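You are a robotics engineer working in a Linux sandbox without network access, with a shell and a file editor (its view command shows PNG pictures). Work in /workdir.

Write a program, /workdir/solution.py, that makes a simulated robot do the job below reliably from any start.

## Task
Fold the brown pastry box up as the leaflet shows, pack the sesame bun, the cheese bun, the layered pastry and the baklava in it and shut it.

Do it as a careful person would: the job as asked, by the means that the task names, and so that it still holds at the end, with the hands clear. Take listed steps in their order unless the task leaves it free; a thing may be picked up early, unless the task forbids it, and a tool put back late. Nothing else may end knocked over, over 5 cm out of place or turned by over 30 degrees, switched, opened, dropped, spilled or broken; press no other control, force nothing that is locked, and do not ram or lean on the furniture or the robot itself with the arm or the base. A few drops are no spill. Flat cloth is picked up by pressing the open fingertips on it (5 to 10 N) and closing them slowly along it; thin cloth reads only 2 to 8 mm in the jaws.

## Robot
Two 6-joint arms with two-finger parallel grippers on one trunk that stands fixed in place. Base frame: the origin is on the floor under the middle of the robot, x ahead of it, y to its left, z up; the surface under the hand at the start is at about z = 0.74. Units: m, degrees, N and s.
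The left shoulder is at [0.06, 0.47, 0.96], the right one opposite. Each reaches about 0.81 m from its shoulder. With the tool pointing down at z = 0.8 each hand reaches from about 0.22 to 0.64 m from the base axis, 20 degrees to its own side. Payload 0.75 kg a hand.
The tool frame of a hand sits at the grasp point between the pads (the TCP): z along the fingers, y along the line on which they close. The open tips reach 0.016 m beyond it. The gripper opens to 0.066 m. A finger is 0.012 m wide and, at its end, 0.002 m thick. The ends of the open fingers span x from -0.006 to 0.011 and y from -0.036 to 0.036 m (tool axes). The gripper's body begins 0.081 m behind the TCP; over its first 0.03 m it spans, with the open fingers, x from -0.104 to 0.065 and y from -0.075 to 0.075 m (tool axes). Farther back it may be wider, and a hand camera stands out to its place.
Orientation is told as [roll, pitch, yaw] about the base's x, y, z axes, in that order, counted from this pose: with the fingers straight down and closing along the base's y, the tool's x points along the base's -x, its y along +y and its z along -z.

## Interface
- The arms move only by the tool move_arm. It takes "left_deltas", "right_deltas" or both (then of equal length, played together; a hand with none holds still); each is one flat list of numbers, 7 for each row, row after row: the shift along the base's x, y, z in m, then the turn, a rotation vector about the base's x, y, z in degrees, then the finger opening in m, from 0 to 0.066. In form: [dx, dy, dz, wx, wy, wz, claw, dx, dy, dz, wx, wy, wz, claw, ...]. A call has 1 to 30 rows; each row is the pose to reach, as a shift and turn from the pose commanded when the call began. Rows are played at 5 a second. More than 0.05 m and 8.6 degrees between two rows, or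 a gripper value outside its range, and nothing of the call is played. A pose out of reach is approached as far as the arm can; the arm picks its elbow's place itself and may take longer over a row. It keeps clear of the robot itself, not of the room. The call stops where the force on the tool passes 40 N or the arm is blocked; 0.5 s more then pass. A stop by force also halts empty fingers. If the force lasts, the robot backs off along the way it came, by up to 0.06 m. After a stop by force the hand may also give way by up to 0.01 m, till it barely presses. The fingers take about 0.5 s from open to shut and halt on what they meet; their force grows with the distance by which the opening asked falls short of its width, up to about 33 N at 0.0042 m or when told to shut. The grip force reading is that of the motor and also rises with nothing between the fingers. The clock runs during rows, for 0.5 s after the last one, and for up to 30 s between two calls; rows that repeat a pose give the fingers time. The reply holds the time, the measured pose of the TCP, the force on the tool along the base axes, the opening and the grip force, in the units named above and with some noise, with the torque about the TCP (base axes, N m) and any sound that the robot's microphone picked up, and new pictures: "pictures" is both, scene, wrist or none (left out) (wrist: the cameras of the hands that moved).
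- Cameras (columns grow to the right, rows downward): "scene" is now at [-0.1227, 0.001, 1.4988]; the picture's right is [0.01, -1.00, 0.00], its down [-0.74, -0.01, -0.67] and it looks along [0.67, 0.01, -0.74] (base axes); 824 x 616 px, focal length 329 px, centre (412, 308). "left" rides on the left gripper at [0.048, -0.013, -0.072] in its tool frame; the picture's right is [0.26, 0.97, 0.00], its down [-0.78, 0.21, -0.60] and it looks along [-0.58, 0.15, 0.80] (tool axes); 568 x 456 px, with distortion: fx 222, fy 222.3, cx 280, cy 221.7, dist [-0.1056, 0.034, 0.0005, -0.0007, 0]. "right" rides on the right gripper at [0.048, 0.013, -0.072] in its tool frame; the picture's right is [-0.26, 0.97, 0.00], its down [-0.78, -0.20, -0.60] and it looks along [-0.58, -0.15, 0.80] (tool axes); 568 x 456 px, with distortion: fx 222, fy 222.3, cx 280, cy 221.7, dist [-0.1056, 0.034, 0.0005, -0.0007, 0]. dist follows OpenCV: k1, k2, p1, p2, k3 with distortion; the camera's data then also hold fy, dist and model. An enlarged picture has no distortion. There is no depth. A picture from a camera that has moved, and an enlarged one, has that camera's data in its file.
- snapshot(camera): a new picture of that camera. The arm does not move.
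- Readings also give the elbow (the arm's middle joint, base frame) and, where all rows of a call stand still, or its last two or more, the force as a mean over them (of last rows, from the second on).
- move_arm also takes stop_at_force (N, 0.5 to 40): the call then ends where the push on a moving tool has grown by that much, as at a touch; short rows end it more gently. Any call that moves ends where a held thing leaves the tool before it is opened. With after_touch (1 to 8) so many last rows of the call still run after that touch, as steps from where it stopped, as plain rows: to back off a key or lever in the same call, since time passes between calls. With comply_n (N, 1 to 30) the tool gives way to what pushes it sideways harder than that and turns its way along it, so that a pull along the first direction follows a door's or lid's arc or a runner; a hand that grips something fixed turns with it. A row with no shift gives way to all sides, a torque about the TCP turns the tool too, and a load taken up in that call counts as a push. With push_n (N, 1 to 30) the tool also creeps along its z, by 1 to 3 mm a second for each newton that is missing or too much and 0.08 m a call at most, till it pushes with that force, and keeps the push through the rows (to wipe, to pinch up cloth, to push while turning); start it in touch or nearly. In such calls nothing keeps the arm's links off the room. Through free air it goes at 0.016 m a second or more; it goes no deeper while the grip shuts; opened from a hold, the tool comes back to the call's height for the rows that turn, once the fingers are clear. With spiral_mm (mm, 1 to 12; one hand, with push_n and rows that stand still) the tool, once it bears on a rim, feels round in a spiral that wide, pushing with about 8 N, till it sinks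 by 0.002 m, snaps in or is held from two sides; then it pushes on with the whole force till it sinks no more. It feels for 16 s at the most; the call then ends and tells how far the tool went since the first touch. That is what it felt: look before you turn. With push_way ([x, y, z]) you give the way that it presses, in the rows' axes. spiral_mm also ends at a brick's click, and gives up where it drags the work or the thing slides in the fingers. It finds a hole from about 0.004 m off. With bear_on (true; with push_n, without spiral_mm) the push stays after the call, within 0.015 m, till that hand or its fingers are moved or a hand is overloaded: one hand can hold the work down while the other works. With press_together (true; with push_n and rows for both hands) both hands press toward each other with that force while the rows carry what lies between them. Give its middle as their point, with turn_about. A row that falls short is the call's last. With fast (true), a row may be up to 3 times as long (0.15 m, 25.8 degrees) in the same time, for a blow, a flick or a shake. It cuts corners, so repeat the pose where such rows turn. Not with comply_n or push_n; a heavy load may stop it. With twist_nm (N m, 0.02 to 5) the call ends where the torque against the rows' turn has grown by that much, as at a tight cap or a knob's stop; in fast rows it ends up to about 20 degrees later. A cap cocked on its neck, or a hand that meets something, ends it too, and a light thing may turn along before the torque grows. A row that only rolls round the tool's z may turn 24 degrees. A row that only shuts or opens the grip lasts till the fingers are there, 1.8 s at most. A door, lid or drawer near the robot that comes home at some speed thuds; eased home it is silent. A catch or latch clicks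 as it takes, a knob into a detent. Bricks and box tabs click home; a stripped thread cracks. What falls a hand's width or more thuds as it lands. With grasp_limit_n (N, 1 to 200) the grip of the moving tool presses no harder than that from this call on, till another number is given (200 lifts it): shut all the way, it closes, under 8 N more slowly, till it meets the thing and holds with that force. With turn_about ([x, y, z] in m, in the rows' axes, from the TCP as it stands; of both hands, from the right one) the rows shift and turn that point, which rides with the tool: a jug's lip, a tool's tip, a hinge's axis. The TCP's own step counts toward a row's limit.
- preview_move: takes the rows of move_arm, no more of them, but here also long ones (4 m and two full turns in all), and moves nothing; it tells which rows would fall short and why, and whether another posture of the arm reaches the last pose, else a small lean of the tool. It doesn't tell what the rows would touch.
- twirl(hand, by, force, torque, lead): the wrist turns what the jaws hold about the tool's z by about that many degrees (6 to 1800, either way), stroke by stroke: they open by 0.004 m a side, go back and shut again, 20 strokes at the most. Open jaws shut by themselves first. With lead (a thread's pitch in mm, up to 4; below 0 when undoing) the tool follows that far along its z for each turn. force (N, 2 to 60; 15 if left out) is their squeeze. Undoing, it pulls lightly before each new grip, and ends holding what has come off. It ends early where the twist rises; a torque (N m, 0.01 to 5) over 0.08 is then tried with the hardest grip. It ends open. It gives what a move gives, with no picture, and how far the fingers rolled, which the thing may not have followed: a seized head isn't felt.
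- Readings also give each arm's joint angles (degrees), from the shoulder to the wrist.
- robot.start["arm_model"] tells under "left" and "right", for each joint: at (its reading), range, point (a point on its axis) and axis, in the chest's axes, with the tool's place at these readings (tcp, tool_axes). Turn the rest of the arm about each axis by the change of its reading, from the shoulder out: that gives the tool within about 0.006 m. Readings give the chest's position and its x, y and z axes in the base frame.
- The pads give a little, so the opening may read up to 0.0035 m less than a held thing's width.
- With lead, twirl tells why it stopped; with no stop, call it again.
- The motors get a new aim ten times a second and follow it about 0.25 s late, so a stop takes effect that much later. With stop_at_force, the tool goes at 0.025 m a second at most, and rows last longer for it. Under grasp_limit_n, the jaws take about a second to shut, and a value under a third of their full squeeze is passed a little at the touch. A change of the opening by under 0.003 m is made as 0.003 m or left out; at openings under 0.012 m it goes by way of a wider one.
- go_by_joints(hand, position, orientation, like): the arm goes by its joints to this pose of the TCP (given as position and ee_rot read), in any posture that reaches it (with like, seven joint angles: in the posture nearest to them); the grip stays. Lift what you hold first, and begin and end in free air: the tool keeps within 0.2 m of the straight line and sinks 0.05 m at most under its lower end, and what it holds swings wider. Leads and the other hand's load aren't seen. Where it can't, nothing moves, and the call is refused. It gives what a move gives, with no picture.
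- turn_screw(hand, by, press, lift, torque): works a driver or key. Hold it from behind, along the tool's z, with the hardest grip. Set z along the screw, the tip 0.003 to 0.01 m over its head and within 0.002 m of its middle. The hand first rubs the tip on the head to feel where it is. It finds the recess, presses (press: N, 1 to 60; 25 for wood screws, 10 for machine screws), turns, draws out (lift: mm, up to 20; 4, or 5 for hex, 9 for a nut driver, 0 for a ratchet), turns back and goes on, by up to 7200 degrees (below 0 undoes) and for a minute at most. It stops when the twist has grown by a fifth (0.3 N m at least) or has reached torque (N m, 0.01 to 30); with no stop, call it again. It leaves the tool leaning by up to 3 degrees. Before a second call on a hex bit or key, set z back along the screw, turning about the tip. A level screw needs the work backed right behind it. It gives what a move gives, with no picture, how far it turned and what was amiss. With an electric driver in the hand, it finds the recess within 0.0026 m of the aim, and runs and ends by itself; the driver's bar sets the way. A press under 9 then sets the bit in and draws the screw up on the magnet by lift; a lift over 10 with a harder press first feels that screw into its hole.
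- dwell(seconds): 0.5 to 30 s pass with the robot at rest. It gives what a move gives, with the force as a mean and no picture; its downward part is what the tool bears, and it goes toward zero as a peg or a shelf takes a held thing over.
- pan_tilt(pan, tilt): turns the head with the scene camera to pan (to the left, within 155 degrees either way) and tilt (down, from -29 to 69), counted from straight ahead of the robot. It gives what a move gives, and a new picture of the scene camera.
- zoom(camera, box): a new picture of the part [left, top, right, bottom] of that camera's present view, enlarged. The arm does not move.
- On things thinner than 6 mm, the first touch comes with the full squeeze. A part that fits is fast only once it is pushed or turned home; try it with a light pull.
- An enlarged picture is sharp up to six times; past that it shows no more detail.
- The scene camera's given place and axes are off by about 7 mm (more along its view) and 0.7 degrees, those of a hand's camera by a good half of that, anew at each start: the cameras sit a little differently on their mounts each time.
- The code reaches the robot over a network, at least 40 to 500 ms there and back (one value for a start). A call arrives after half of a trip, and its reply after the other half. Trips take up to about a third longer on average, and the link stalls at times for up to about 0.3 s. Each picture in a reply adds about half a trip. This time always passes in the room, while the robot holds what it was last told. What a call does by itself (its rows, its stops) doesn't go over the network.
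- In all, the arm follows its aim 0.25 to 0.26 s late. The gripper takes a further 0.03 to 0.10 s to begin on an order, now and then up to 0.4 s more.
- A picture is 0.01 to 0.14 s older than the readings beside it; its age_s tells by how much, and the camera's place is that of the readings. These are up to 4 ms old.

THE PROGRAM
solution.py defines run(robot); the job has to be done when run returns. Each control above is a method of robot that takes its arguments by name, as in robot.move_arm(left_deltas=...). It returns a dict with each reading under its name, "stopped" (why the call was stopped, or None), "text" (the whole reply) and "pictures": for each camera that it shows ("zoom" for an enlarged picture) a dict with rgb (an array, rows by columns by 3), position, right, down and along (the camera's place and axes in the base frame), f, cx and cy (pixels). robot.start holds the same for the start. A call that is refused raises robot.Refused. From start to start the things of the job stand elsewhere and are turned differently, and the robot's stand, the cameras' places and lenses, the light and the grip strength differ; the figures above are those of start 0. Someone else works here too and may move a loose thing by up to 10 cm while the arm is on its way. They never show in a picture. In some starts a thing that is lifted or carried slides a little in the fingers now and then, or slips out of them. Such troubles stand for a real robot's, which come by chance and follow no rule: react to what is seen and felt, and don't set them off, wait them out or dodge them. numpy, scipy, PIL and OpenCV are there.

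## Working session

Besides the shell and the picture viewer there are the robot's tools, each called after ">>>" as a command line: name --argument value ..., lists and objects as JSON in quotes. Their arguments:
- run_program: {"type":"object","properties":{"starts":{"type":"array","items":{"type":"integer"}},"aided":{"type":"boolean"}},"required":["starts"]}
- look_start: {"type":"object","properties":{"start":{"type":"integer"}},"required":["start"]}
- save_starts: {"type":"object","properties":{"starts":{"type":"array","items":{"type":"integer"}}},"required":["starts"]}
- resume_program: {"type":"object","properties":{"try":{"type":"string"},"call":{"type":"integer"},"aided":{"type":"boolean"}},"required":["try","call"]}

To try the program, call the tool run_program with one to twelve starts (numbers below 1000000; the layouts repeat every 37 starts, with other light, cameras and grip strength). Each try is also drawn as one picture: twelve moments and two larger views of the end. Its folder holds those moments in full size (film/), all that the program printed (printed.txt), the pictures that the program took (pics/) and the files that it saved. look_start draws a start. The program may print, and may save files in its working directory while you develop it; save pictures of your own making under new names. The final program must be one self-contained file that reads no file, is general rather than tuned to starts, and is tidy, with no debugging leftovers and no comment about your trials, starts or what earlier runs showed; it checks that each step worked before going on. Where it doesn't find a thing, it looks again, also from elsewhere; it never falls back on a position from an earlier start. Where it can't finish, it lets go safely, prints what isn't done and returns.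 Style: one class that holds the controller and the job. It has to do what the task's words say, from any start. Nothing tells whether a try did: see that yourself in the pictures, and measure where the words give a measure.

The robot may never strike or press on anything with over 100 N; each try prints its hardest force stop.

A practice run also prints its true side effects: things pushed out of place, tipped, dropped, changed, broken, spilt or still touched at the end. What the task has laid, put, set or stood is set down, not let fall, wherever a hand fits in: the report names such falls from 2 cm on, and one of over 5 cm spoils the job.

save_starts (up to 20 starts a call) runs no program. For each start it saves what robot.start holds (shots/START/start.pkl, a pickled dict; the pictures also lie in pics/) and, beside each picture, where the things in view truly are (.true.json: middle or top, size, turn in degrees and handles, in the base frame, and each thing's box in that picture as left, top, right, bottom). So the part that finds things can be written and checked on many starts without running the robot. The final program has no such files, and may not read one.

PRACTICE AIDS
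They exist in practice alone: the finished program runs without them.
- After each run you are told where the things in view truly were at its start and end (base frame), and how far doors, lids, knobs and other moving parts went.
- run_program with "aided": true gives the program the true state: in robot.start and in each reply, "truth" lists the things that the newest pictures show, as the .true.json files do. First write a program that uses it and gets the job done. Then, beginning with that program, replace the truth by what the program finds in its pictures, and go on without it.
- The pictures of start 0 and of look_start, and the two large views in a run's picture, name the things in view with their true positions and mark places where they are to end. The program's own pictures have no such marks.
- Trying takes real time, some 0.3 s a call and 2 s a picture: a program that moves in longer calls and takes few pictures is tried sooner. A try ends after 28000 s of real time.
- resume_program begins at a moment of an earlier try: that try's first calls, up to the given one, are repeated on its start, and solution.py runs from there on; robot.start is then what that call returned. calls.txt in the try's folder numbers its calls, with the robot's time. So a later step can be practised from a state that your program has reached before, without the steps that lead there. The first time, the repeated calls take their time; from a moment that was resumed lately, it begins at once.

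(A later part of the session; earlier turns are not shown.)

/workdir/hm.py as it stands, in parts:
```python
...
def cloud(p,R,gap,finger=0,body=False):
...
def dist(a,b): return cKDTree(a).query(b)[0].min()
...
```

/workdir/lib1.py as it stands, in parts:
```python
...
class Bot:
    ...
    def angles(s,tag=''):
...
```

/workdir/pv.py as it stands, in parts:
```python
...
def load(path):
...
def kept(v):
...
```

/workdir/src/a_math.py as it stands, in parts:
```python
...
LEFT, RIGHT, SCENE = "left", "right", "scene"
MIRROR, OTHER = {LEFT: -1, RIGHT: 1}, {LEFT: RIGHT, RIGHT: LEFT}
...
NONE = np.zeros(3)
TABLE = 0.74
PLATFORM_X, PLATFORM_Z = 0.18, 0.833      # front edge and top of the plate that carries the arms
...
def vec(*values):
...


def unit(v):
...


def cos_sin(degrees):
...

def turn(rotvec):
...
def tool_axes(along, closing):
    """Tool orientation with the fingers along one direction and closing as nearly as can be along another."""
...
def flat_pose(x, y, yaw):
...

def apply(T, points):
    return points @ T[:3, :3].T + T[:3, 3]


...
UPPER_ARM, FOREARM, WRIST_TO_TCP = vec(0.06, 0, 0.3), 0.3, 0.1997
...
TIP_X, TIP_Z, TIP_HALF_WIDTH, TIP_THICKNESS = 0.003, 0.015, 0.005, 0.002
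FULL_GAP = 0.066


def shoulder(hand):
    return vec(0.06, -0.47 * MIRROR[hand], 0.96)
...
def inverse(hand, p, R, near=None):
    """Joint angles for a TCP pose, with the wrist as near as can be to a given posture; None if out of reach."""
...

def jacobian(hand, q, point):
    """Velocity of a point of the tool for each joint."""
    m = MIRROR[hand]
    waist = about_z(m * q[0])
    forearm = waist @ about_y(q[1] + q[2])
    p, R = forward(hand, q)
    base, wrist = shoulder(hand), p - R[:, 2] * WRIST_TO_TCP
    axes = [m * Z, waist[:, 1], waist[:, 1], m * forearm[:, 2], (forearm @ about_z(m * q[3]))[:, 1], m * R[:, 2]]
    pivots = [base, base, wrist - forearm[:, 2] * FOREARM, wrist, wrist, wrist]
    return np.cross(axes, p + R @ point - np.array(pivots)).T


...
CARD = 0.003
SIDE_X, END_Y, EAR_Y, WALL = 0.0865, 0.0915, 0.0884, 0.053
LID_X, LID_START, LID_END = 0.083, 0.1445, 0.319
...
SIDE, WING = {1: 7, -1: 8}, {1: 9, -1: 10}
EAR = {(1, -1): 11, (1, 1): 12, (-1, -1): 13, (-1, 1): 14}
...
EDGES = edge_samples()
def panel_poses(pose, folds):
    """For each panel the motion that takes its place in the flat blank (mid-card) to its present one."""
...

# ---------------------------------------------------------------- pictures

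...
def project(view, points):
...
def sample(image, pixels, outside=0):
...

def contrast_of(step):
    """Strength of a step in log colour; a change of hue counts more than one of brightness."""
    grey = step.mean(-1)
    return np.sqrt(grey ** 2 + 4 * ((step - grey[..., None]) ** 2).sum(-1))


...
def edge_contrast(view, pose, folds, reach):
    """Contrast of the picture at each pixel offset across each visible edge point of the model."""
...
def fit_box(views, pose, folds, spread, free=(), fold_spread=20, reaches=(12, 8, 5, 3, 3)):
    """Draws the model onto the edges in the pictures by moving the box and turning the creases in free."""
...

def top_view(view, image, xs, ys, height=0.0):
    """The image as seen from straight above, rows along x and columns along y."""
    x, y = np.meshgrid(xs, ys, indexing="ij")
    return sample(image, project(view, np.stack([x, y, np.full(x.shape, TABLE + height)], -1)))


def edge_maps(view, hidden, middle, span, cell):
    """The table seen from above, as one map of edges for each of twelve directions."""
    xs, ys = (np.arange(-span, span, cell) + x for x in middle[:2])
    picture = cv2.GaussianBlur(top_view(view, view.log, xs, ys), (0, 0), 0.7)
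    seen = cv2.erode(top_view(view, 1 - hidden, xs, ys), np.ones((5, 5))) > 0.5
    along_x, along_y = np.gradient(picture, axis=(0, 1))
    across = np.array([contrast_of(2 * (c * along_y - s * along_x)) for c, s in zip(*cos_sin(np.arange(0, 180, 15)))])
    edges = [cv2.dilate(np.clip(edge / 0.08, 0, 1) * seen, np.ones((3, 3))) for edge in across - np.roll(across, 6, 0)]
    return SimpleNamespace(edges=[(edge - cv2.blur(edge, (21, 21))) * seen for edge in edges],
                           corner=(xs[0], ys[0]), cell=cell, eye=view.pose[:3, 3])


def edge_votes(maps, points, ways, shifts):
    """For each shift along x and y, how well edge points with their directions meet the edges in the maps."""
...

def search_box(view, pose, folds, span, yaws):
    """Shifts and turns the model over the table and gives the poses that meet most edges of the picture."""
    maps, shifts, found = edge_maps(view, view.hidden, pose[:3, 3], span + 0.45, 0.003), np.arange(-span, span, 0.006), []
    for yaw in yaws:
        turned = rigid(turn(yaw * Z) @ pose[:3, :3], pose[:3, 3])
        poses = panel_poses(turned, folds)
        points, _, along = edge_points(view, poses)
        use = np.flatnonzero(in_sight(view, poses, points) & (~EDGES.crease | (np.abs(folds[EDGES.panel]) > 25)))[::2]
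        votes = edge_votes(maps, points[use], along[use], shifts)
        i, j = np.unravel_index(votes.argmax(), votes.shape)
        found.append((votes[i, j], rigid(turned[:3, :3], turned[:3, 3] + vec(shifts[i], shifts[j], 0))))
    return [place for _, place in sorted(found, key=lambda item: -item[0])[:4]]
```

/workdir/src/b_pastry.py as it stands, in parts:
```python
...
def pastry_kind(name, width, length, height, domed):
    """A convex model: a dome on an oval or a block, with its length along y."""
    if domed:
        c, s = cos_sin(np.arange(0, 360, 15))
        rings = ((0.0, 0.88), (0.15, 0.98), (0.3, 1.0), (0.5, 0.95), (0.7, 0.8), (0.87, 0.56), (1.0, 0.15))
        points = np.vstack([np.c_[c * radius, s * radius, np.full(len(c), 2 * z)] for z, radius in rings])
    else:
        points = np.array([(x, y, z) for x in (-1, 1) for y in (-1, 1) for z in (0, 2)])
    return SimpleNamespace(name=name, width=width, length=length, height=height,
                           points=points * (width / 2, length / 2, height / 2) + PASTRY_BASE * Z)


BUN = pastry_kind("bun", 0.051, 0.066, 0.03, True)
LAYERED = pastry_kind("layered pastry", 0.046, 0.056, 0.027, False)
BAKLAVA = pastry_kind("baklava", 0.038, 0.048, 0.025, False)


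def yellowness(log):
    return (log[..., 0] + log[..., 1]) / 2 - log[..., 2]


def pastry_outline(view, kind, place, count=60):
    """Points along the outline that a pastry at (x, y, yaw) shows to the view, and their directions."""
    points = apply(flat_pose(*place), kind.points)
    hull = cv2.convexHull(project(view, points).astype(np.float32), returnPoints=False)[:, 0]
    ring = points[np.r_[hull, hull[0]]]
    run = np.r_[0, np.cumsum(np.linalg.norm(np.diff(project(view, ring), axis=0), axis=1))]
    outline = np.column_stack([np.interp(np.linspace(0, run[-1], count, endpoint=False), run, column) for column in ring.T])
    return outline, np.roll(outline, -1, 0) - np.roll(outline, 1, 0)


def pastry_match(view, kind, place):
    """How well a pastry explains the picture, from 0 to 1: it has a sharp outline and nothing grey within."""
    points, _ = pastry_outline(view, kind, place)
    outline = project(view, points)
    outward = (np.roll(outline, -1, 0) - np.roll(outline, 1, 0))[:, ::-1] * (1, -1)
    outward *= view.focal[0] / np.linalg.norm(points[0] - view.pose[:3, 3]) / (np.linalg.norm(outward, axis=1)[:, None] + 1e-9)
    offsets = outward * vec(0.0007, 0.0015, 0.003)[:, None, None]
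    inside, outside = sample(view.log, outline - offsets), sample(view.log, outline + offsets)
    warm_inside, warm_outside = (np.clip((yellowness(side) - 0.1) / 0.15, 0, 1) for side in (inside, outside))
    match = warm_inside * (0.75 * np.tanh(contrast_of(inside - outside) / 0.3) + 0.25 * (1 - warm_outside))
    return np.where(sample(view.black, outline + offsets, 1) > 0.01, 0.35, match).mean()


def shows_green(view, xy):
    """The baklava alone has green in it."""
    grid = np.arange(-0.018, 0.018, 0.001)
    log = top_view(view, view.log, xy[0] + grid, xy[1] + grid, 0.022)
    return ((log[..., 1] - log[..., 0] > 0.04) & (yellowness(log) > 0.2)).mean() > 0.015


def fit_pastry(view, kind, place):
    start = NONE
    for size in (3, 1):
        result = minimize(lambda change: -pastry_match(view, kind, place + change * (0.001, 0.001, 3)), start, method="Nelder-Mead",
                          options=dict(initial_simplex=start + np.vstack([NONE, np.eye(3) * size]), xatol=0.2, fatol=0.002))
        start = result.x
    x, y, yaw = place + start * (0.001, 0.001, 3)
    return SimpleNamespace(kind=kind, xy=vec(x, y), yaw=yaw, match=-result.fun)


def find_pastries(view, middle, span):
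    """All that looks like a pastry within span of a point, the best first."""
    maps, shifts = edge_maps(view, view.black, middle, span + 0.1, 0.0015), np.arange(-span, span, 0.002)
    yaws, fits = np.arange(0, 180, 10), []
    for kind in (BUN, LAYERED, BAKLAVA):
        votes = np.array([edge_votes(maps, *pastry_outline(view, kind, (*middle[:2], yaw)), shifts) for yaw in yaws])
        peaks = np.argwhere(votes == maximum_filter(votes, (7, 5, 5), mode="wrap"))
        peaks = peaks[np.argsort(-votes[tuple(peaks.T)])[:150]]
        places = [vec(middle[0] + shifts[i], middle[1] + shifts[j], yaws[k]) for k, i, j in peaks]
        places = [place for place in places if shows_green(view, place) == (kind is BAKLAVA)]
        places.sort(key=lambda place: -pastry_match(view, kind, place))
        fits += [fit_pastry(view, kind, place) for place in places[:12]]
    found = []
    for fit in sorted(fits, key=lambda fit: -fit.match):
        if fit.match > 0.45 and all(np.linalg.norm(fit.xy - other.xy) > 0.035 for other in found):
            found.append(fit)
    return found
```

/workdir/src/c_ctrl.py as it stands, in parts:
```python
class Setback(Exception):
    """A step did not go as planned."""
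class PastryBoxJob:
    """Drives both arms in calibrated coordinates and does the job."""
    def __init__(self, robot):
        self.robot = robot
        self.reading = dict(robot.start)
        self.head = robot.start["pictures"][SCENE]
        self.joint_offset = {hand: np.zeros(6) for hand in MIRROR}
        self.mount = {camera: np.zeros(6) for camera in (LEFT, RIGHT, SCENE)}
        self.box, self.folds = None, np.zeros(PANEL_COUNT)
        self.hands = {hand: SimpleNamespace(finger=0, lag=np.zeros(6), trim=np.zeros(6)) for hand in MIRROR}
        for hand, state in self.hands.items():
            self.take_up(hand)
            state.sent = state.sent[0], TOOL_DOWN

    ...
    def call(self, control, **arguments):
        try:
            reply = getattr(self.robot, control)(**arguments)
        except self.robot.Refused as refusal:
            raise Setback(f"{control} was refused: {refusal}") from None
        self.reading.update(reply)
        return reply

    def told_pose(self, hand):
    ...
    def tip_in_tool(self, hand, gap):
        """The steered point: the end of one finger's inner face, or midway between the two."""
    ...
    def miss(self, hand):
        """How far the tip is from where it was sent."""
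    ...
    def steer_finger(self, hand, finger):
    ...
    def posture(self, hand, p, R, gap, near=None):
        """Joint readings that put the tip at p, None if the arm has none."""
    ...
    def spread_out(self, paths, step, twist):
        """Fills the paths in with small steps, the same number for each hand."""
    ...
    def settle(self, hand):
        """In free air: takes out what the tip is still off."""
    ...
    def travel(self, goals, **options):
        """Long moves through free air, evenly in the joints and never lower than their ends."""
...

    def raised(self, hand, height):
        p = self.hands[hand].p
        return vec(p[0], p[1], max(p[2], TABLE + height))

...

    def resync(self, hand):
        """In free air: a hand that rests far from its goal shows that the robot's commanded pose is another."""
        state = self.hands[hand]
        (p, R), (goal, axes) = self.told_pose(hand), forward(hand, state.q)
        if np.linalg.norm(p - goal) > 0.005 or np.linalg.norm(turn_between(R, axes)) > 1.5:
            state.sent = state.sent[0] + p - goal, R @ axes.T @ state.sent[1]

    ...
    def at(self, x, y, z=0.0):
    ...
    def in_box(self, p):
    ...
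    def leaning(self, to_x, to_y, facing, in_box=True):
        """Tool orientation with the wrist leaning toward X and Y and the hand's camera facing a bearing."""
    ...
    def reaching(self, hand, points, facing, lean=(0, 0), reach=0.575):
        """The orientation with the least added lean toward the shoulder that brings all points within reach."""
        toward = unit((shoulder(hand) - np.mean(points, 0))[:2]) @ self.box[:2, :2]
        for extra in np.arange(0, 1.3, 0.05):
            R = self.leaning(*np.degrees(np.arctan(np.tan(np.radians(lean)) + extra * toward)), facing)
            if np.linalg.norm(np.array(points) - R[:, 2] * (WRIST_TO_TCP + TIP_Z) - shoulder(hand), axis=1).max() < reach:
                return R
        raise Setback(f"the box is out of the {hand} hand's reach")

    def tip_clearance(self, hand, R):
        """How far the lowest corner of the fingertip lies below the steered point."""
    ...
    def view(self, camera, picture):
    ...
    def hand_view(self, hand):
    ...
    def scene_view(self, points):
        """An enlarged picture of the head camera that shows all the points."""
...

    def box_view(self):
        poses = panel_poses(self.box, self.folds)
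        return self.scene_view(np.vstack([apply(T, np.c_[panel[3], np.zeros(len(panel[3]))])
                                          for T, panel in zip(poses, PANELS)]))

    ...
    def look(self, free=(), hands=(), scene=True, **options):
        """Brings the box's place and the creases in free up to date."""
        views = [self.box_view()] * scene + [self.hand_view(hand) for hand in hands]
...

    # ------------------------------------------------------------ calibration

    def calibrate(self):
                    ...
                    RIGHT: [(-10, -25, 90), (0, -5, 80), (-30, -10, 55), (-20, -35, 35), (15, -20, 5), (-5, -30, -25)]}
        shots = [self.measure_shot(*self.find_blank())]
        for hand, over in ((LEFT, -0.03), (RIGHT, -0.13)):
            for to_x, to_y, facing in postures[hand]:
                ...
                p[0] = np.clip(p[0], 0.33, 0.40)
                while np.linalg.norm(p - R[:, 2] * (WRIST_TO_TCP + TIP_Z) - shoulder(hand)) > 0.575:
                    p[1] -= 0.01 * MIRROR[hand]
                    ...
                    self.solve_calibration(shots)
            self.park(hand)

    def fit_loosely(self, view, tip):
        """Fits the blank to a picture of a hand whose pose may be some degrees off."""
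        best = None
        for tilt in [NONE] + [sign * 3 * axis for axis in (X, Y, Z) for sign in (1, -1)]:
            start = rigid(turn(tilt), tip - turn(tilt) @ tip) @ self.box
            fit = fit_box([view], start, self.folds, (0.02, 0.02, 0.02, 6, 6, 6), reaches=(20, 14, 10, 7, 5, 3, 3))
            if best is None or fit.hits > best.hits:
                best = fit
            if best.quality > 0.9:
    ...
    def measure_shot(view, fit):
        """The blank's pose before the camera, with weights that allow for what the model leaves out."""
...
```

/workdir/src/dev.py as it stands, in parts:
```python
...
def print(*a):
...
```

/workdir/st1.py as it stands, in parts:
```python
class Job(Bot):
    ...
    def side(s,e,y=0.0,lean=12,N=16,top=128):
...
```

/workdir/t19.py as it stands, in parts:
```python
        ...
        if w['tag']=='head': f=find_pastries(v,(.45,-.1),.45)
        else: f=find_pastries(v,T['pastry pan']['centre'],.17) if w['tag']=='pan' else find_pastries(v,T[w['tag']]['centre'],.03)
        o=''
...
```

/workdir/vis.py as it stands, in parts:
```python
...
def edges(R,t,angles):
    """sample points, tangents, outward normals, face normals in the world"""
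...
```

```bash
cd /workdir; cat > t21.py <<'E'
from pv import *
np.set_printoptions(precision=2)
N=('sesame bun','cheese bun','layered pastry','baklava'); D=[]
for s in (1,3,6,12,13,14,16,17,18):
    d=pickle.load(open(f'runs/070_start{s}/data.pkl','rb')); T=d['T']
    vs=[(w['tag'],kept(w)) for w in d['views'][2:]]
    b=[p for p in find_pastries(vs[0][1],T['baklava']['centre'],.02)][0]; off=b.xy-T['baklava']['centre'][:2]
    for tag,v in vs:
        o=''
        for n in N:
            if tag not in('pan',n): continue
            xy=T[n]['centre'][:2]+off; grid=np.arange(-0.018,0.018,0.001); log=top_view(v,v.log,xy[0]+grid,xy[1]+grid,0.022); h=(log[...,1]-log[...,0])
            o+=' %s p98.5 %.2f'%(n[:3],np.percentile(h[yellowness(log)>.2],98.5))
            if 'bun' in n: D.append((v,vec(*xy,T[n]['yaw']))); f=fit_pastry(v,BUN,D[-1][1]); o+=' m %.2f/%.2f'%(pastry_match(v,BUN,D[-1][1]),f.match)
        if tag=='pan': print(s,o)
def kind(x):
    c,s=cos_sin(np.arange(0,360,15)); w,l,h,z0,pw=x
    t=np.radians([-80,-50,-25,0,20,40,60,80]); zz=np.where(t<0,z0+z0*np.sin(t),z0+(h-z0)*np.sin(t)); r=np.cos(t)**pw
    return SimpleNamespace(points=np.vstack([np.c_[c*a*w/2,s*a*l/2,np.full(24,z+PASTRY_BASE)] for z,a in zip(zz,r)]))
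x=np.array([.051,.066,.03,.01,1]); sc=np.array([.001,.001,.001,.002,.1]); P=[p for v,p in D]
for it in range(3):
    F=[fit_pastry(v,kind(x),p) for (v,_),p in zip(D,P)]; P=[vec(*f.xy,f.yaw) for f in F]
    print(x*1e3,np.mean([f.match for f in F]),'yaw sd',np.std([p[2]-q[2] for p,(v,q) in zip(P,D)]))
    r=minimize(lambda y:-np.mean([pastry_match(v,kind(x+y[:5]*sc),p+np.r_[unit((p[:2]-v.pose[:2,3]))*y[5]/1e3,0]) for (v,_),p in zip(D,P)]),np.zeros(6),method='Nelder-Mead',options=dict(initial_simplex=np.vstack([np.zeros(6),np.eye(6)]),maxfev=200)); x=x+r.x[:5]*sc
E
python3 t21.py
```

```text
1  ses p98.5 -0.05 m 0.85/0.87 che p98.5 -0.09 m 0.83/0.85 lay p98.5 -0.14 bak p98.5 0.20
3  ses p98.5 -0.08 m 0.88/0.88 che p98.5 -0.02 m 0.84/0.88 lay p98.5 -0.17 bak p98.5 0.20
6  ses p98.5 -0.10 m 0.79/0.88 che p98.5 -0.05 m 0.85/0.87 lay p98.5 -0.10 bak p98.5 0.12
12  ses p98.5 -0.07 m 0.85/0.86 che p98.5 0.00 m 0.84/0.86 lay p98.5 -0.06 bak p98.5 0.21
13  ses p98.5 -0.05 m 0.81/0.84 che p98.5 -0.01 m 0.81/0.83 lay p98.5 -0.08 bak p98.5 0.16
14  ses p98.5 -0.06 m 0.87/0.88 che p98.5 0.00 m 0.84/0.89 lay p98.5 -0.03 bak p98.5 0.14
16  ses p98.5 -0.06 m 0.85/0.87 che p98.5 -0.05 m 0.81/0.86 lay p98.5 -0.11 bak p98.5 0.15
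17  ses p98.5 -0.10 m 0.89/0.89 che p98.5 -0.10 m 0.87/0.89 lay p98.5 -0.16 bak p98.5 0.22
18  ses p98.5 -0.01 m 0.82/0.85 che p98.5 0.00 m 0.72/0.81 lay p98.5 0.00 bak p98.5 0.09
[  51.   66.   30.   10. 1000.] 0.850759819149971 yaw sd 4.383247560010641
[ 52.34  67.17  29.49   8.82 930.39] 0.8924136807521185 yaw sd 3.3628691780480753
[ 53.27  68.46  30.14   6.45 800.33] 0.9426778571473228 yaw sd 1.5251384569269664
```

```bash
cd /workdir; sed -i 's/x=np.array(\[.051,.066,.03,.01,1\])/x=np.array([.0533,.0685,.0301,.0065,.8])/; s/if tag==.pan.: print(s,o)/pass/; s/for it in range(3)/for it in range(4)/' t21.py; python3 t21.py
```

```text
[ 53.3  68.5  30.1   6.5 800. ] 0.9431521064705319 yaw sd 1.591709673465374
[ 53.39  69.11  30.7    5.87 793.15] 0.9514557653003268 yaw sd 1.5335243981360607
[ 53.39  69.13  30.93   5.84 789.28] 0.9518364402982924 yaw sd 1.2149445468813242
[ 53.39  69.13  30.93   5.85 788.77] 0.9518806222412322 yaw sd 1.222119777956459
```

```bash
cd /workdir; python3 - <<'E'
s=open('src/b_pastry.py').read()
s=s.replace('rings = ((0.0, 0.88), (0.15, 0.98), (0.3, 1.0), (0.5, 0.95), (0.7, 0.8), (0.87, 0.56), (1.0, 0.15))','rings = ((0.04, 0.71), (0.11, 0.93), (0.19, 1.0), (0.47, 0.95), (0.71, 0.81), (0.89, 0.58), (0.99, 0.25))')
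s=s.replace('0.051, 0.066, 0.03, True','0.053, 0.069, 0.031, True')
open('src/b_pastry.py','w').write(s)
E
python3 t19.py | awk '/pan/ || /!!/ || /FALSE/'
```

```text
1 pan  | bak 0.98 -5,-5,0 | bun 0.95 -6,-5,2 | lay 0.93 -6,-5,-0 | bun 0.47 -10,-11,63 1.8s
3 pan  | bun 0.98 -1,-4,2 | bun 0.97 -1,-4,2 | bak 0.97 -1,-3,1 | lay 0.80 -1,-5,0 | lay!!ses 0.46 FALSE 1.8s
6 pan  | bak 0.99 0,-8,-1 | bun 0.97 -1,-8,2 | bun 0.96 1,-7,1 | lay 0.96 -0,-6,-1 1.8s
12 pan  | bak 0.98 -4,-4,-1 | bun 0.93 -3,-4,1 | lay 0.85 -2,-4,-1 | lay!!che 0.46 6,-3,-4 1.7s
13 pan  | bak 0.94 1,-3,-1 | bun 0.91 1,-4,-3 | bun 0.90 0,-4,1 | lay 0.81 1,-4,-1 | lay!!ses 0.49 FALSE 1.7s
14 pan  | bak 0.98 -0,-4,-0 | lay 0.96 1,-6,-0 | bun 0.46 -5,-9,-64 | bun 0.46 10,-12,73 1.6s
16 pan  | bun 0.96 2,-2,3 | bak 0.95 3,-2,2 | lay 0.95 3,-3,1 | lay 0.48 FALSE 1.8s
17 pan  | bun 0.98 1,-7,0 | bun 0.98 1,-7,0 | bak 0.96 2,-7,-0 | lay 0.95 1,-7,1 1.7s
18 pan  | bak 0.93 -5,0,-0 | bun 0.92 -5,-1,2 | lay 0.72 -5,0,-0 1.7s
```

```bash
cd /workdir; cat > t22.py <<'E'
from pv import *
ims=[]
for s in (14,1):
    d=pickle.load(open(f'runs/070_start{s}/data.pkl','rb')); T=d['T']; v=kept(d['views'][2]); middle=T['pastry pan']['centre']; span=.17
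    maps, shifts = edge_maps(v, v.black, middle, span + 0.1, 0.0015), np.arange(-span, span, 0.002)
    votes = np.array([edge_votes(maps, *pastry_outline(v, BUN, (*middle[:2], yaw)), shifts) for yaw in np.arange(0,180,10)])
    for n in ('sesame bun','cheese bun'):
        i,j=((np.array(T[n]['centre'])-middle)[:2]+span)/.002; i,j=int(i),int(j); print(n,votes[:,i-5:i+5,j-5:j+5].max(),votes.max())
    ims.append(np.hstack([cv2.resize(np.clip(x,0,255).astype(np.uint8),(500,500)) for x in (votes.max(0)*6,maps.edges[0]*200+100,maps.edges[5]*200+100)]))
cv2.imwrite('m.png',np.vstack(ims))
E
python3 t22.py
```

```text
sesame bun 13.66386220864158 22.297055879965313
cheese bun 17.90708087675227 22.297055879965313
sesame bun 15.961209314239296 18.66489766194861
cheese bun 15.519211806167826 18.66489766194861
```

View /workdir/m.png

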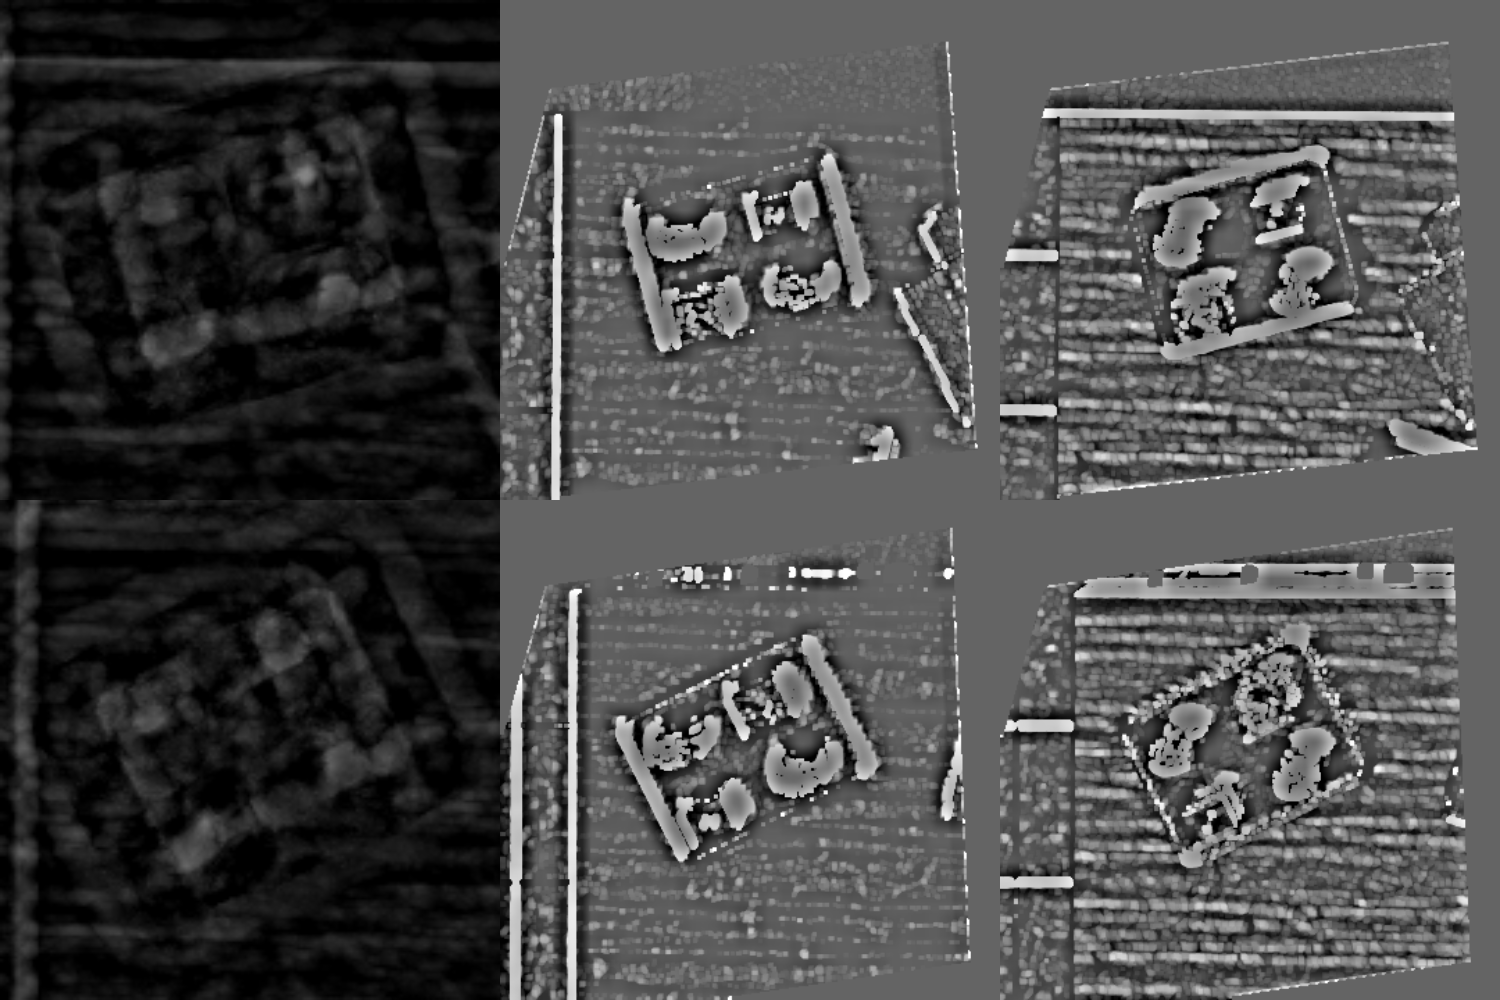

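```bash
cd /workdir; python3 - <<'E'
s=open('src/a_math.py').read()
i=s.index('def edge_maps'); j=s.index('def search_box')
s=s[:i]+'''def edge_maps(view, hidden, middle, span, cell, rating):
    """The table seen from above, rated as an edge of each of 24 directions from the colours to its left and right."""
    xs, ys = (np.arange(-span, span, cell) + x for x in middle[:2])
    seen = cv2.erode(top_view(view, 1 - hidden, xs, ys), np.ones((5, 5))) > 0.5
    sides = [cv2.GaussianBlur(top_view(view, view.log, xs - s * cell, ys + c * cell), (0, 0), 0.7)
             for c, s in zip(*cos_sin(np.arange(0, 360, 15)))]
    edges = [cv2.dilate(edge * seen, np.ones((3, 3))) for edge in rating(np.array(sides), np.roll(sides, 12, 0))]
    return SimpleNamespace(edges=edges, seen=seen, corner=(xs[0], ys[0]), cell=cell, eye=view.pose[:3, 3])


def edge_votes(maps, points, ways, shifts):
    """For each shift along x and y, how well edge points with their directions meet the edges in the maps."""
    votes = np.zeros((len(shifts), len(shifts)))
    for ray, way in zip(points - maps.eye, ways):
        scale, way = (TABLE - maps.eye[2]) / min(ray[2], -0.01), way - ray * way[2] / min(ray[2], -0.01)
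        rows, columns = (np.round((maps.eye[k] + (ray[k] + shifts) * scale - maps.corner[k]) / maps.cell).astype(int)
                         for k in (0, 1))
        edge = maps.edges[round(np.degrees(np.arctan2(way[1], way[0])) / 15) % 24]
        votes += edge.take(rows, 0, mode="clip").take(columns, 1, mode="clip")
    return votes


def card_edge_rating(left, right):
    across = contrast_of(left - right)
    return np.clip((across - np.roll(across, 6, 0)) / 0.08, 0, 1)


'''+s[j:]
s=s.replace('''    maps, shifts, found = edge_maps(view, view.hidden, pose[:3, 3], span + 0.45, 0.003), np.arange(-span, span, 0.006), []
''','''    maps = edge_maps(view, view.hidden, pose[:3, 3], span + 0.45, 0.003, card_edge_rating)
    maps.edges = [(edge - cv2.blur(edge, (21, 21))) * maps.seen for edge in maps.edges]
    shifts, found = np.arange(-span, span, 0.006), []
''')
open('src/a_math.py','w').write(s)
s=open('src/b_pastry.py').read()
s=s.replace('''def pastry_outline''','''def pastry_edge_rating(inside, outside):
    """From 0 to 1: a pastry has a sharp outline and nothing grey within it, whereas its pan is grey."""
    warm_inside, warm_outside = (np.clip((yellowness(side) - 0.1) / 0.15, 0, 1) for side in (inside, outside))
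    return warm_inside * (0.75 * np.tanh(contrast_of(inside - outside) / 0.3) + 0.25 * (1 - warm_outside))


def pastry_outline''')
s=s.replace('''    """How well a pastry explains the picture, from 0 to 1: it has a sharp outline and nothing grey within."""
''','')
s=s.replace('''    inside, outside = sample(view.log, outline - offsets), sample(view.log, outline + offsets)
    warm_inside, warm_outside = (np.clip((yellowness(side) - 0.1) / 0.15, 0, 1) for side in (inside, outside))
    match = warm_inside * (0.75 * np.tanh(contrast_of(inside - outside) / 0.3) + 0.25 * (1 - warm_outside))
''','''    match = pastry_edge_rating(sample(view.log, outline - offsets), sample(view.log, outline + offsets))
''')
s=s.replace("edge_maps(view, view.black, middle, span + 0.1, 0.0015), np","edge_maps(view, view.black, middle, span + 0.1, 0.002, pastry_edge_rating), np")
s=s.replace("edge_votes(maps, *pastry_outline(view, kind, (*middle[:2], yaw)), shifts)","edge_votes(maps, *pastry_outline(view, kind, (*middle[:2], yaw)), shifts)")
s=s.replace("return outline, np.roll(outline, -1, 0) - np.roll(outline, 1, 0)","return outline, np.roll(outline, 1, 0) - np.roll(outline, -1, 0)")
open('src/b_pastry.py','w').write(s)
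E
python3 t19.py | awk '/pan/ || /!!/ || /FALSE/'; python3 t18.py | awk '{print $1,$(NF-5),$NF}' | tr '\n' ';'
```

```text
1 pan  | bak 0.98 -6,-5,-0 | bun 0.95 -6,-5,2 | bun 0.95 -6,-5,2 | lay 0.93 -6,-5,-0 1.8s
3 pan  | bun 0.98 -1,-4,2 | bun 0.97 -1,-4,1 | bak 0.97 -1,-3,1 | lay 0.80 -1,-5,0 | lay!!che 0.48 FALSE | lay!!ses 0.46 FALSE 1.6s
6 pan  | bak 0.99 0,-8,-1 | bun 0.97 -1,-9,1 | bun 0.96 1,-7,2 | lay 0.96 -0,-6,-1 1.8s
12 pan  | bak 0.98 -4,-4,-1 | bun 0.96 -3,-3,2 | bun 0.93 -3,-4,5 | lay 0.85 -2,-4,-1 1.7s
13 pan  | bak 0.94 1,-3,-1 | bun 0.91 1,-4,1 | bun 0.90 -0,-4,0 | lay 0.81 1,-5,-1 | lay!!ses 0.49 FALSE 1.7s
14 pan  | bun 0.99 1,-5,1 | bak 0.98 -0,-4,-0 | bun 0.98 0,-5,0 | lay 0.96 1,-6,-0 1.7s
16 pan  | bun 0.96 2,-2,3 | bun 0.96 4,-3,1 | bak 0.95 3,-2,1 | lay 0.95 3,-3,1 1.7s
17 pan  | bun 0.98 1,-7,1 | bun 0.98 1,-7,0 | bak 0.96 2,-7,-0 | lay 0.95 1,-7,1 | lay 0.46 FALSE 1.7s
18 pan  | bak 0.93 -5,0,-0 | bun 0.92 -6,-1,1 | bun 0.90 -4,-1,1 | lay 0.72 -5,0,0 1.7s
0 0.94 3.3s;1 0.96 3.1s;1 0.95 3.1s;2 0.95 3.1s;3 0.95 2.9s;3 0.95 3.1s;4 0.97 3.0s;4 0.97 3.0s;5 0.93 3.0s;6 0.92 2.9s;6 0.95 2.8s;7 0.94 3.3s;8 0.97 2.9s;9 0.94 3.0s;10 0.94 3.0s;11 0.92 3.0s;12 0.91 3.0s;12 0.90 3.0s;13 0.90 2.8s;13 0.92 2.9s;14 0.93 3.0s;14 0.93 3.0s;15 0.99 2.8s;16 0.93 3.2s;16 0.94 2.9s;17 0.99 4.2s;17 0.97 2.9s;18 0.95 2.9s;18 0.95 2.8s;19 0.97 2.7s;
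```

```bash
cd /workdir; ls runs/068*/pics/*.png | tail -14 | xargs -n1 basename | tr '\n' ' '; cat > t23.py <<'E'
from pv import *
ims=[]
for f in sorted(glob.glob('runs/068*/pics/*zoom.png'))[-3:]:
    v=load(f); F=find_pastries(v,(.35,.10),.08); print([(p.kind.name,p.xy*1e3,round(p.yaw),round(p.match,2)) for p in F])
    im=v.rgb[...,::-1].copy()
    for p in F: cv2.polylines(im,[cv2.convexHull(project(v,apply(flat_pose(*p.xy,p.yaw),p.kind.points)).astype(np.int32))],True,(255,0,0),1)
    c=project(v,np.array([[.35,.1,.76]]))[0]; ims.append(cv2.getRectSubPix(im,(500,450),(float(c[0]),float(c[1]))))
cv2.imwrite('m.png',np.hstack(ims))
E
python3 t23.py
```

```text
439_scene.png 442_right.png 445_right.png 450_zoom.png 454_right.png 457_right.png 463_zoom.png 467_right.png 470_right.png 475_zoom.png 479_right.png 482_right.png 488_zoom.png 491_zoom.png [('layered pastry', array([307.9, 126.9]), 1, np.float64(0.66)), ('bun', array([318.1,  59.8]), 170, np.float64(0.63)), ('bun', array([372. , 124.7]), 31, np.float64(0.6)), ('bun', array([267.1,  65.2]), 164, np.float64(0.47))]
[('bun', array([321.1,  60.5]), 1, np.float64(0.72)), ('bun', array([374.6, 120.2]), -1, np.float64(0.71)), ('baklava', array([389.3,  56.9]), 3, np.float64(0.67)), ('layered pastry', array([309.7, 126. ]), 3, np.float64(0.66))]
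[('baklava', array([389.3,  57. ]), 3, np.float64(0.72)), ('bun', array([321.1,  60.3]), 1, np.float64(0.71)), ('bun', array([375. , 120.3]), 4, np.float64(0.68)), ('layered pastry', array([309.5, 125.9]), 3, np.float64(0.65))]
```

View /workdir/m.png

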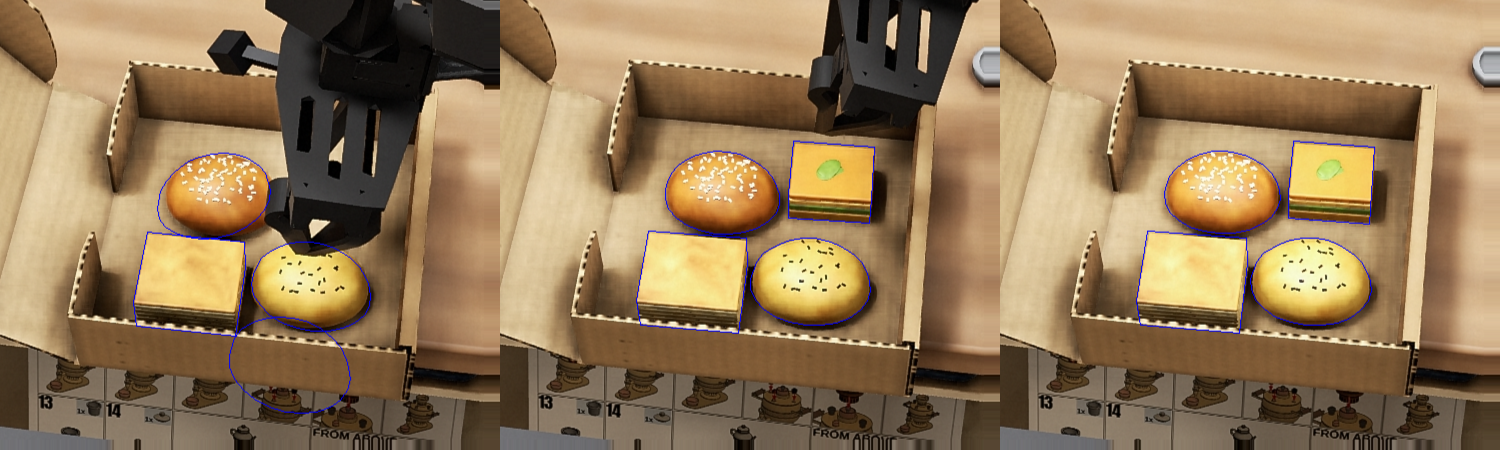

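```bash
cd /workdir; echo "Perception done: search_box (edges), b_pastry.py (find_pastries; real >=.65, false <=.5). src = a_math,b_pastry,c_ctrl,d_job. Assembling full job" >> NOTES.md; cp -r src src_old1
python3 - <<'E'
s=open('src/b_pastry.py').read()
s=s.replace('fit.match > 0.45','fit.match > 0.55')
s=s.replace('''def yellowness(log):
    return (log[..., 0] + log[..., 1]) / 2 - log[..., 2]


''','')
s=s.replace('''def shows_green(view, xy):
    """The baklava alone has green in it."""
    grid = np.arange(-0.018, 0.018, 0.001)
    log = top_view(view, view.log, xy[0] + grid, xy[1] + grid, 0.022)
    return''','''def colours_on(view, xy):
    grid = np.arange(-0.018, 0.018, 0.001)
    return top_view(view, view.log, xy[0] + grid, xy[1] + grid, 0.022)


def shows_green(view, xy):
    """The baklava alone has green in it."""
    log = colours_on(view, xy)
    return''')
s=s.replace('''    return SimpleNamespace(kind=kind, xy=vec(x, y), yaw=yaw, match=-result.fun)''','''    return SimpleNamespace(kind=kind, xy=vec(x, y), yaw=yaw, match=-result.fun,
                           redness=np.mean(colours_on(view, (x, y)) @ vec(1, -1, 0)))''')
s=s.replace('''BAKLAVA = pastry_kind("baklava", 0.038, 0.048, 0.025, False)
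''','''BAKLAVA = pastry_kind("baklava", 0.038, 0.048, 0.025, False)
PLACES_IN_BOX = ((BUN, vec(0.031, 0.029)), (BUN, vec(-0.031, -0.031)), (LAYERED, vec(-0.033, 0.039)), (BAKLAVA, vec(0.037, -0.037)))
''')
open('src/b_pastry.py','w').write(s)

s=open('src/a_math.py').read()
s=s.replace('''def contrast_of(step)''','''def yellowness(log):
    return (log[..., 0] + log[..., 1]) / 2 - log[..., 2]


def contrast_of(step)''')
s=s.replace('''def apply(T, points)''','''def yaw_of(pose):
    return np.degrees(np.arctan2(pose[1, 0], pose[0, 0]))


def place_of(pose):
    return vec(*pose[:2, 3], yaw_of(pose))


def apart(a, b):
    """How far two poses of the box lie apart, a turn counting as at the ends of the blank."""
    x, y, yaw = place_of(np.linalg.inv(a) @ b)
    return max(np.hypot(x, y), np.radians(abs(yaw)) * 0.2)


def apply(T, points)''')
s=s.replace('''FULL_GAP = 0.066
''','''FULL_GAP = 0.066
HAND_CORNERS = np.array([(x, side * y, -behind) for side in (1, -1) for x, y, behind in (      # from the tip
    (0.033, 0.075, 0.097), (-0.033, 0.075, 0.097), (0.065, 0.022, 0.088), (-0.104, 0.023, 0.105), (-0.104, 0.023, 0.16))])
''')
s=s.replace('''def jacobian(''','''def wrist_reach(hand, tip, R):
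    return np.linalg.norm(tip - R[:, 2] * (WRIST_TO_TCP + TIP_Z) - shoulder(hand), axis=-1).max()


def clear_of_platform(tip, R):
    corners = tip + HAND_CORNERS @ R.T
    return ((corners[:, 0] > PLATFORM_X + 0.015) | (corners[:, 2] > PLATFORM_Z + 0.02)).all()


def jacobian(''')
s=s.replace('''# ---------------------------------------------------------------- pictures''','''def card_points(pose, folds):
    T = panel_poses(pose, folds)[EDGES.panel]
    return np.einsum("nij,nj->ni", T[:, :3, :2], EDGES.at) + T[:, :3, 3]


def angles_of(panel, low, high):
    """The states of one crease that a picture has to decide between."""
    return [{panel: angle} for angle in range(low, high + 1, 3)]


def lid_angles(low, high):
    """States of the back wall and the lid, with the lid between two angles to the table."""
    return [{BACK: back, LID: rise - back} for rise in np.arange(low, high, 1.5) for back in range(0, 97, 6)
            if -8 <= rise - back <= max(45, rise - 60) and back >= rise - 96]


def front_angles(fronts, overs):
    """States of the front wall and of what is rolled over it."""
    return [{FRONT: front, TOP: min(over / 2, 90), INNER: over - min(over / 2, 90)} for front in fronts for over in overs]


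# ---------------------------------------------------------------- pictures''')
s=s.replace('''def top_view(''','''def support(views, pose, folds):
    """How many of the model's visible edge points meet an edge in the pictures, beyond those that do by chance."""
    peaks = np.concatenate([edge_contrast(view, pose, folds, 2)[3].max(1, initial=0) for view in views])
    return (np.clip((peaks - 0.025) / 0.08, 0, 1) - 0.4).sum()


def with_angles(folds, angles):
    folds = folds.copy()
    folds[list(angles)] = list(angles.values())
    return folds


def fit_on_table(views, pose, folds, free=(), reaches=(20, 12, 8, 5, 3, 3)):
    fit = fit_box(views, pose, folds, (0.01, 0.01, 1e-4, 0.01, 0.01, 3), free, reaches=reaches)
    fit.pose = flat_pose(*place_of(fit.pose))
    fit.support = support(views, fit.pose, fit.folds)
    return fit


def fit_state(views, pose, folds, questions):
    """Fits the box from what is expected and from the likeliest answer to each question, and takes the better."""
    free = sorted({panel for states in questions for panel in states[0]})
    fits = [fit_on_table(views, pose, folds, free)]
    if questions:
        pose = fits[0].pose
        for states in questions:
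            folds = max((with_angles(folds, state) for state in states), key=lambda tried: support(views, pose, tried))
        fits.append(fit_on_table(views, pose, folds, free, (6, 4, 3, 3)))
    return max(fits, key=lambda fit: fit.support)


def top_view(''')
s+='''

def free_room(view):
    """A function that gives the distance of points from the grey and white things on the table, below 0 within them."""
    cell = 0.004
    xs, ys = np.arange(PLATFORM_X + 0.06, 0.85, cell), np.arange(-0.5, 0.75, cell)
    yellow, seen = top_view(view, yellowness(view.log), xs, ys), top_view(view, 1 - view.black, xs, ys) > 0.5
    grey = cv2.morphologyEx((seen & (yellow < 0.45 * np.median(yellow[seen]))).astype(np.uint8), cv2.MORPH_OPEN, np.ones((2, 2)))
    taken = np.zeros_like(grey)
    for contour in cv2.findContours(grey, cv2.RETR_EXTERNAL, cv2.CHAIN_APPROX_SIMPLE)[0]:
        hull = cv2.convexHull(contour)
        if cv2.contourArea(hull) * cell ** 2 > 0.004 and cv2.boundingRect(hull)[2] * cell < 0.7:
            cv2.fillConvexPoly(taken, hull, 1)
    outside, inside = (cv2.distanceTransform(mask, cv2.DIST_L2, 5) for mask in (1 - taken, taken))
    room = np.minimum(outside - inside, 100) * np.float32(cell)
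    return lambda points: sample(room, ((points[:, 1::-1] - (ys[0], xs[0])) / cell)[None], 1)[0]
'''
open('src/a_math.py','w').write(s)

s=open('src/c_ctrl.py').read()
s=s.replace('''        self.box, self.folds = None, np.zeros(PANEL_COUNT)
''','''        self.box, self.folds, self.room, self.clicks = None, np.zeros(PANEL_COUNT), None, 0
''')
s=s.replace('''        self.reading.update(reply)
''','''        self.reading.update(reply)
        self.clicks += sum(line.count("click") for line in reply["text"].splitlines() if "heard" in line)
''')
i=s.index('    def raised('); j=s.index('    def resync(')
s=s[:i]+'''    def clear_height(self, hand):
        """The height at which a hand passes over all that is on its side of the table."""
        card = card_points(self.box, self.folds) if self.box is not None else np.zeros((1, 3))
        near = card[:, 2] if hand == LEFT else card[card[:, 1] < card[:, 1].min() + 0.18, 2]
        return max(TABLE + 0.1, near.max() + 0.04)

    def lift(self, *hands):
        """Takes the hands straight up, with the jaws a little open so that no card comes along."""
        paths = {}
        for hand in hands:
            state = self.hands[hand]
            up = vec(*state.p[:2], max(state.p[2], self.clear_height(hand)))
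            while wrist_reach(hand, up, state.R) > 0.595:
                up += 0.005 * unit((shoulder(hand) - up) * (1, 1, 0))
            paths[hand] = [dict(push=NONE), dict(p=up, gap=max(state.gap, 0.012))]
        self.move(paths)

    def park(self, *hands):
        """Takes the hands out of the way and out of the head camera's view of the work."""
        spots = {hand: vec(0.3, -0.52 * MIRROR[hand], TABLE + 0.29) for hand in hands}
        hands = [hand for hand in hands if np.linalg.norm(self.hands[hand].p - spots[hand]) > 0.04]
        low = [hand for hand in hands if self.hands[hand].p[2] < self.clear_height(hand) - 0.005]
        if low:
            self.lift(*low)
        for hand in hands:
            self.steer_finger(hand, 0)
        if hands:
            self.travel({hand: dict(p=spots[hand], R=self.leaning(0, 0, 45, False)) for hand in hands}, hold=1)
        for hand in hands:
            self.resync(hand)

    def let_go(self):
        """Frees both hands from whatever they hold or press on, and parks them."""
        for hand, state in self.hands.items():
            for back in (0.03, 0.0, 0.0):
                try:
                    if state.p[2] < self.clear_height(hand):
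                        self.steer_finger(hand, 0)
                        opened = min(FULL_GAP, max(state.gap, self.gap(hand) + 0.014))
                        self.move({hand: [dict(push=NONE), dict(gap=opened), {}, dict(p=state.p - back * state.R[:, 2])]})
                    self.park(hand)
                    break
                except Setback:
                    continue

'''+s[j:]
s=s.replace('''            if np.linalg.norm(np.array(points) - R[:, 2] * (WRIST_TO_TCP + TIP_Z) - shoulder(hand), axis=1).max() < reach:''','''            if wrist_reach(hand, np.array(points), R) < reach:''')
s=s.replace("np.arange(0, 1.3, 0.05)","np.arange(0, 0.7, 0.025)")
s=s.replace("while np.linalg.norm(p - R[:, 2] * (WRIST_TO_TCP + TIP_Z) - shoulder(hand)) > 0.575:","while wrist_reach(hand, p, R) > 0.575:")
i=s.index('    def box_view('); j=s.index('    # ------------------------------------------------------------ calibration')
s=s[:i]+'''    def area_view(self, middle, span):
        return self.scene_view(np.array([(middle[0] + x, middle[1] + y, TABLE) for x in (-span, span) for y in (-span, span)]))

    def box_view(self):
        return self.scene_view(card_points(self.box, self.folds))

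    def turn_head(self, pan=8, tilt=54):
        self.head = self.call("pan_tilt", pan=pan, tilt=tilt)["pictures"][SCENE]
        return self.view(SCENE, self.head)

    def find_blank(self):
        """Finds the flat blank anywhere on the table and returns a close view of it with the fit."""
        for pan, tilt in ((8, 54), (25, 45), (-15, 45)):
            view = self.turn_head(pan, tilt)
            fits = [fit_box([view], pose, self.folds, (0.01, 0.01, 0.01, 0.5, 0.5, 3), reaches=(6, 4, 3, 3))
                    for pose in search_box(view, flat_pose(0.45, 0.1, 0), self.folds, 0.42, range(-90, 91, 2))]
            self.box = max(fits, key=lambda fit: fit.hits).pose
            view = self.box_view()
            fit = fit_box([view], self.box, self.folds, (0.02, 0.02, 0.02, 2, 2, 3))
            if fit.quality > 0.6:
                self.box = flat_pose(*place_of(fit.pose))
                return view, fit
        raise Setback("the flat box is not in sight")

    def look(self, *questions, hands=()):
        """Brings the box's place up to date, and its creases as far as they are asked about."""
        views = [self.box_view()] + [self.hand_view(hand) for hand in hands]
        fit = fit_state(views, self.box, self.folds, questions)
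        if fit.quality < 0.6:
            wide = self.area_view(self.at(0, 0.05), 0.4)
            again = max((fit_on_table([wide], pose, self.folds, reaches=(8, 5, 3, 3))
                         for pose in search_box(wide, self.box, self.folds, 0.15, range(-44, 45, 2))), key=lambda f: f.support)
            if apart(again.pose, fit.pose) > 0.004:
                self.box = again.pose
                fit = max(fit, fit_state([self.box_view()] + views[1:], self.box, self.folds, questions), key=lambda f: f.quality)
        if fit.quality < 0.35:
            raise Setback("the box is not in sight")
        self.box, self.folds = fit.pose, fit.folds
        return fit

'''+s[j:]
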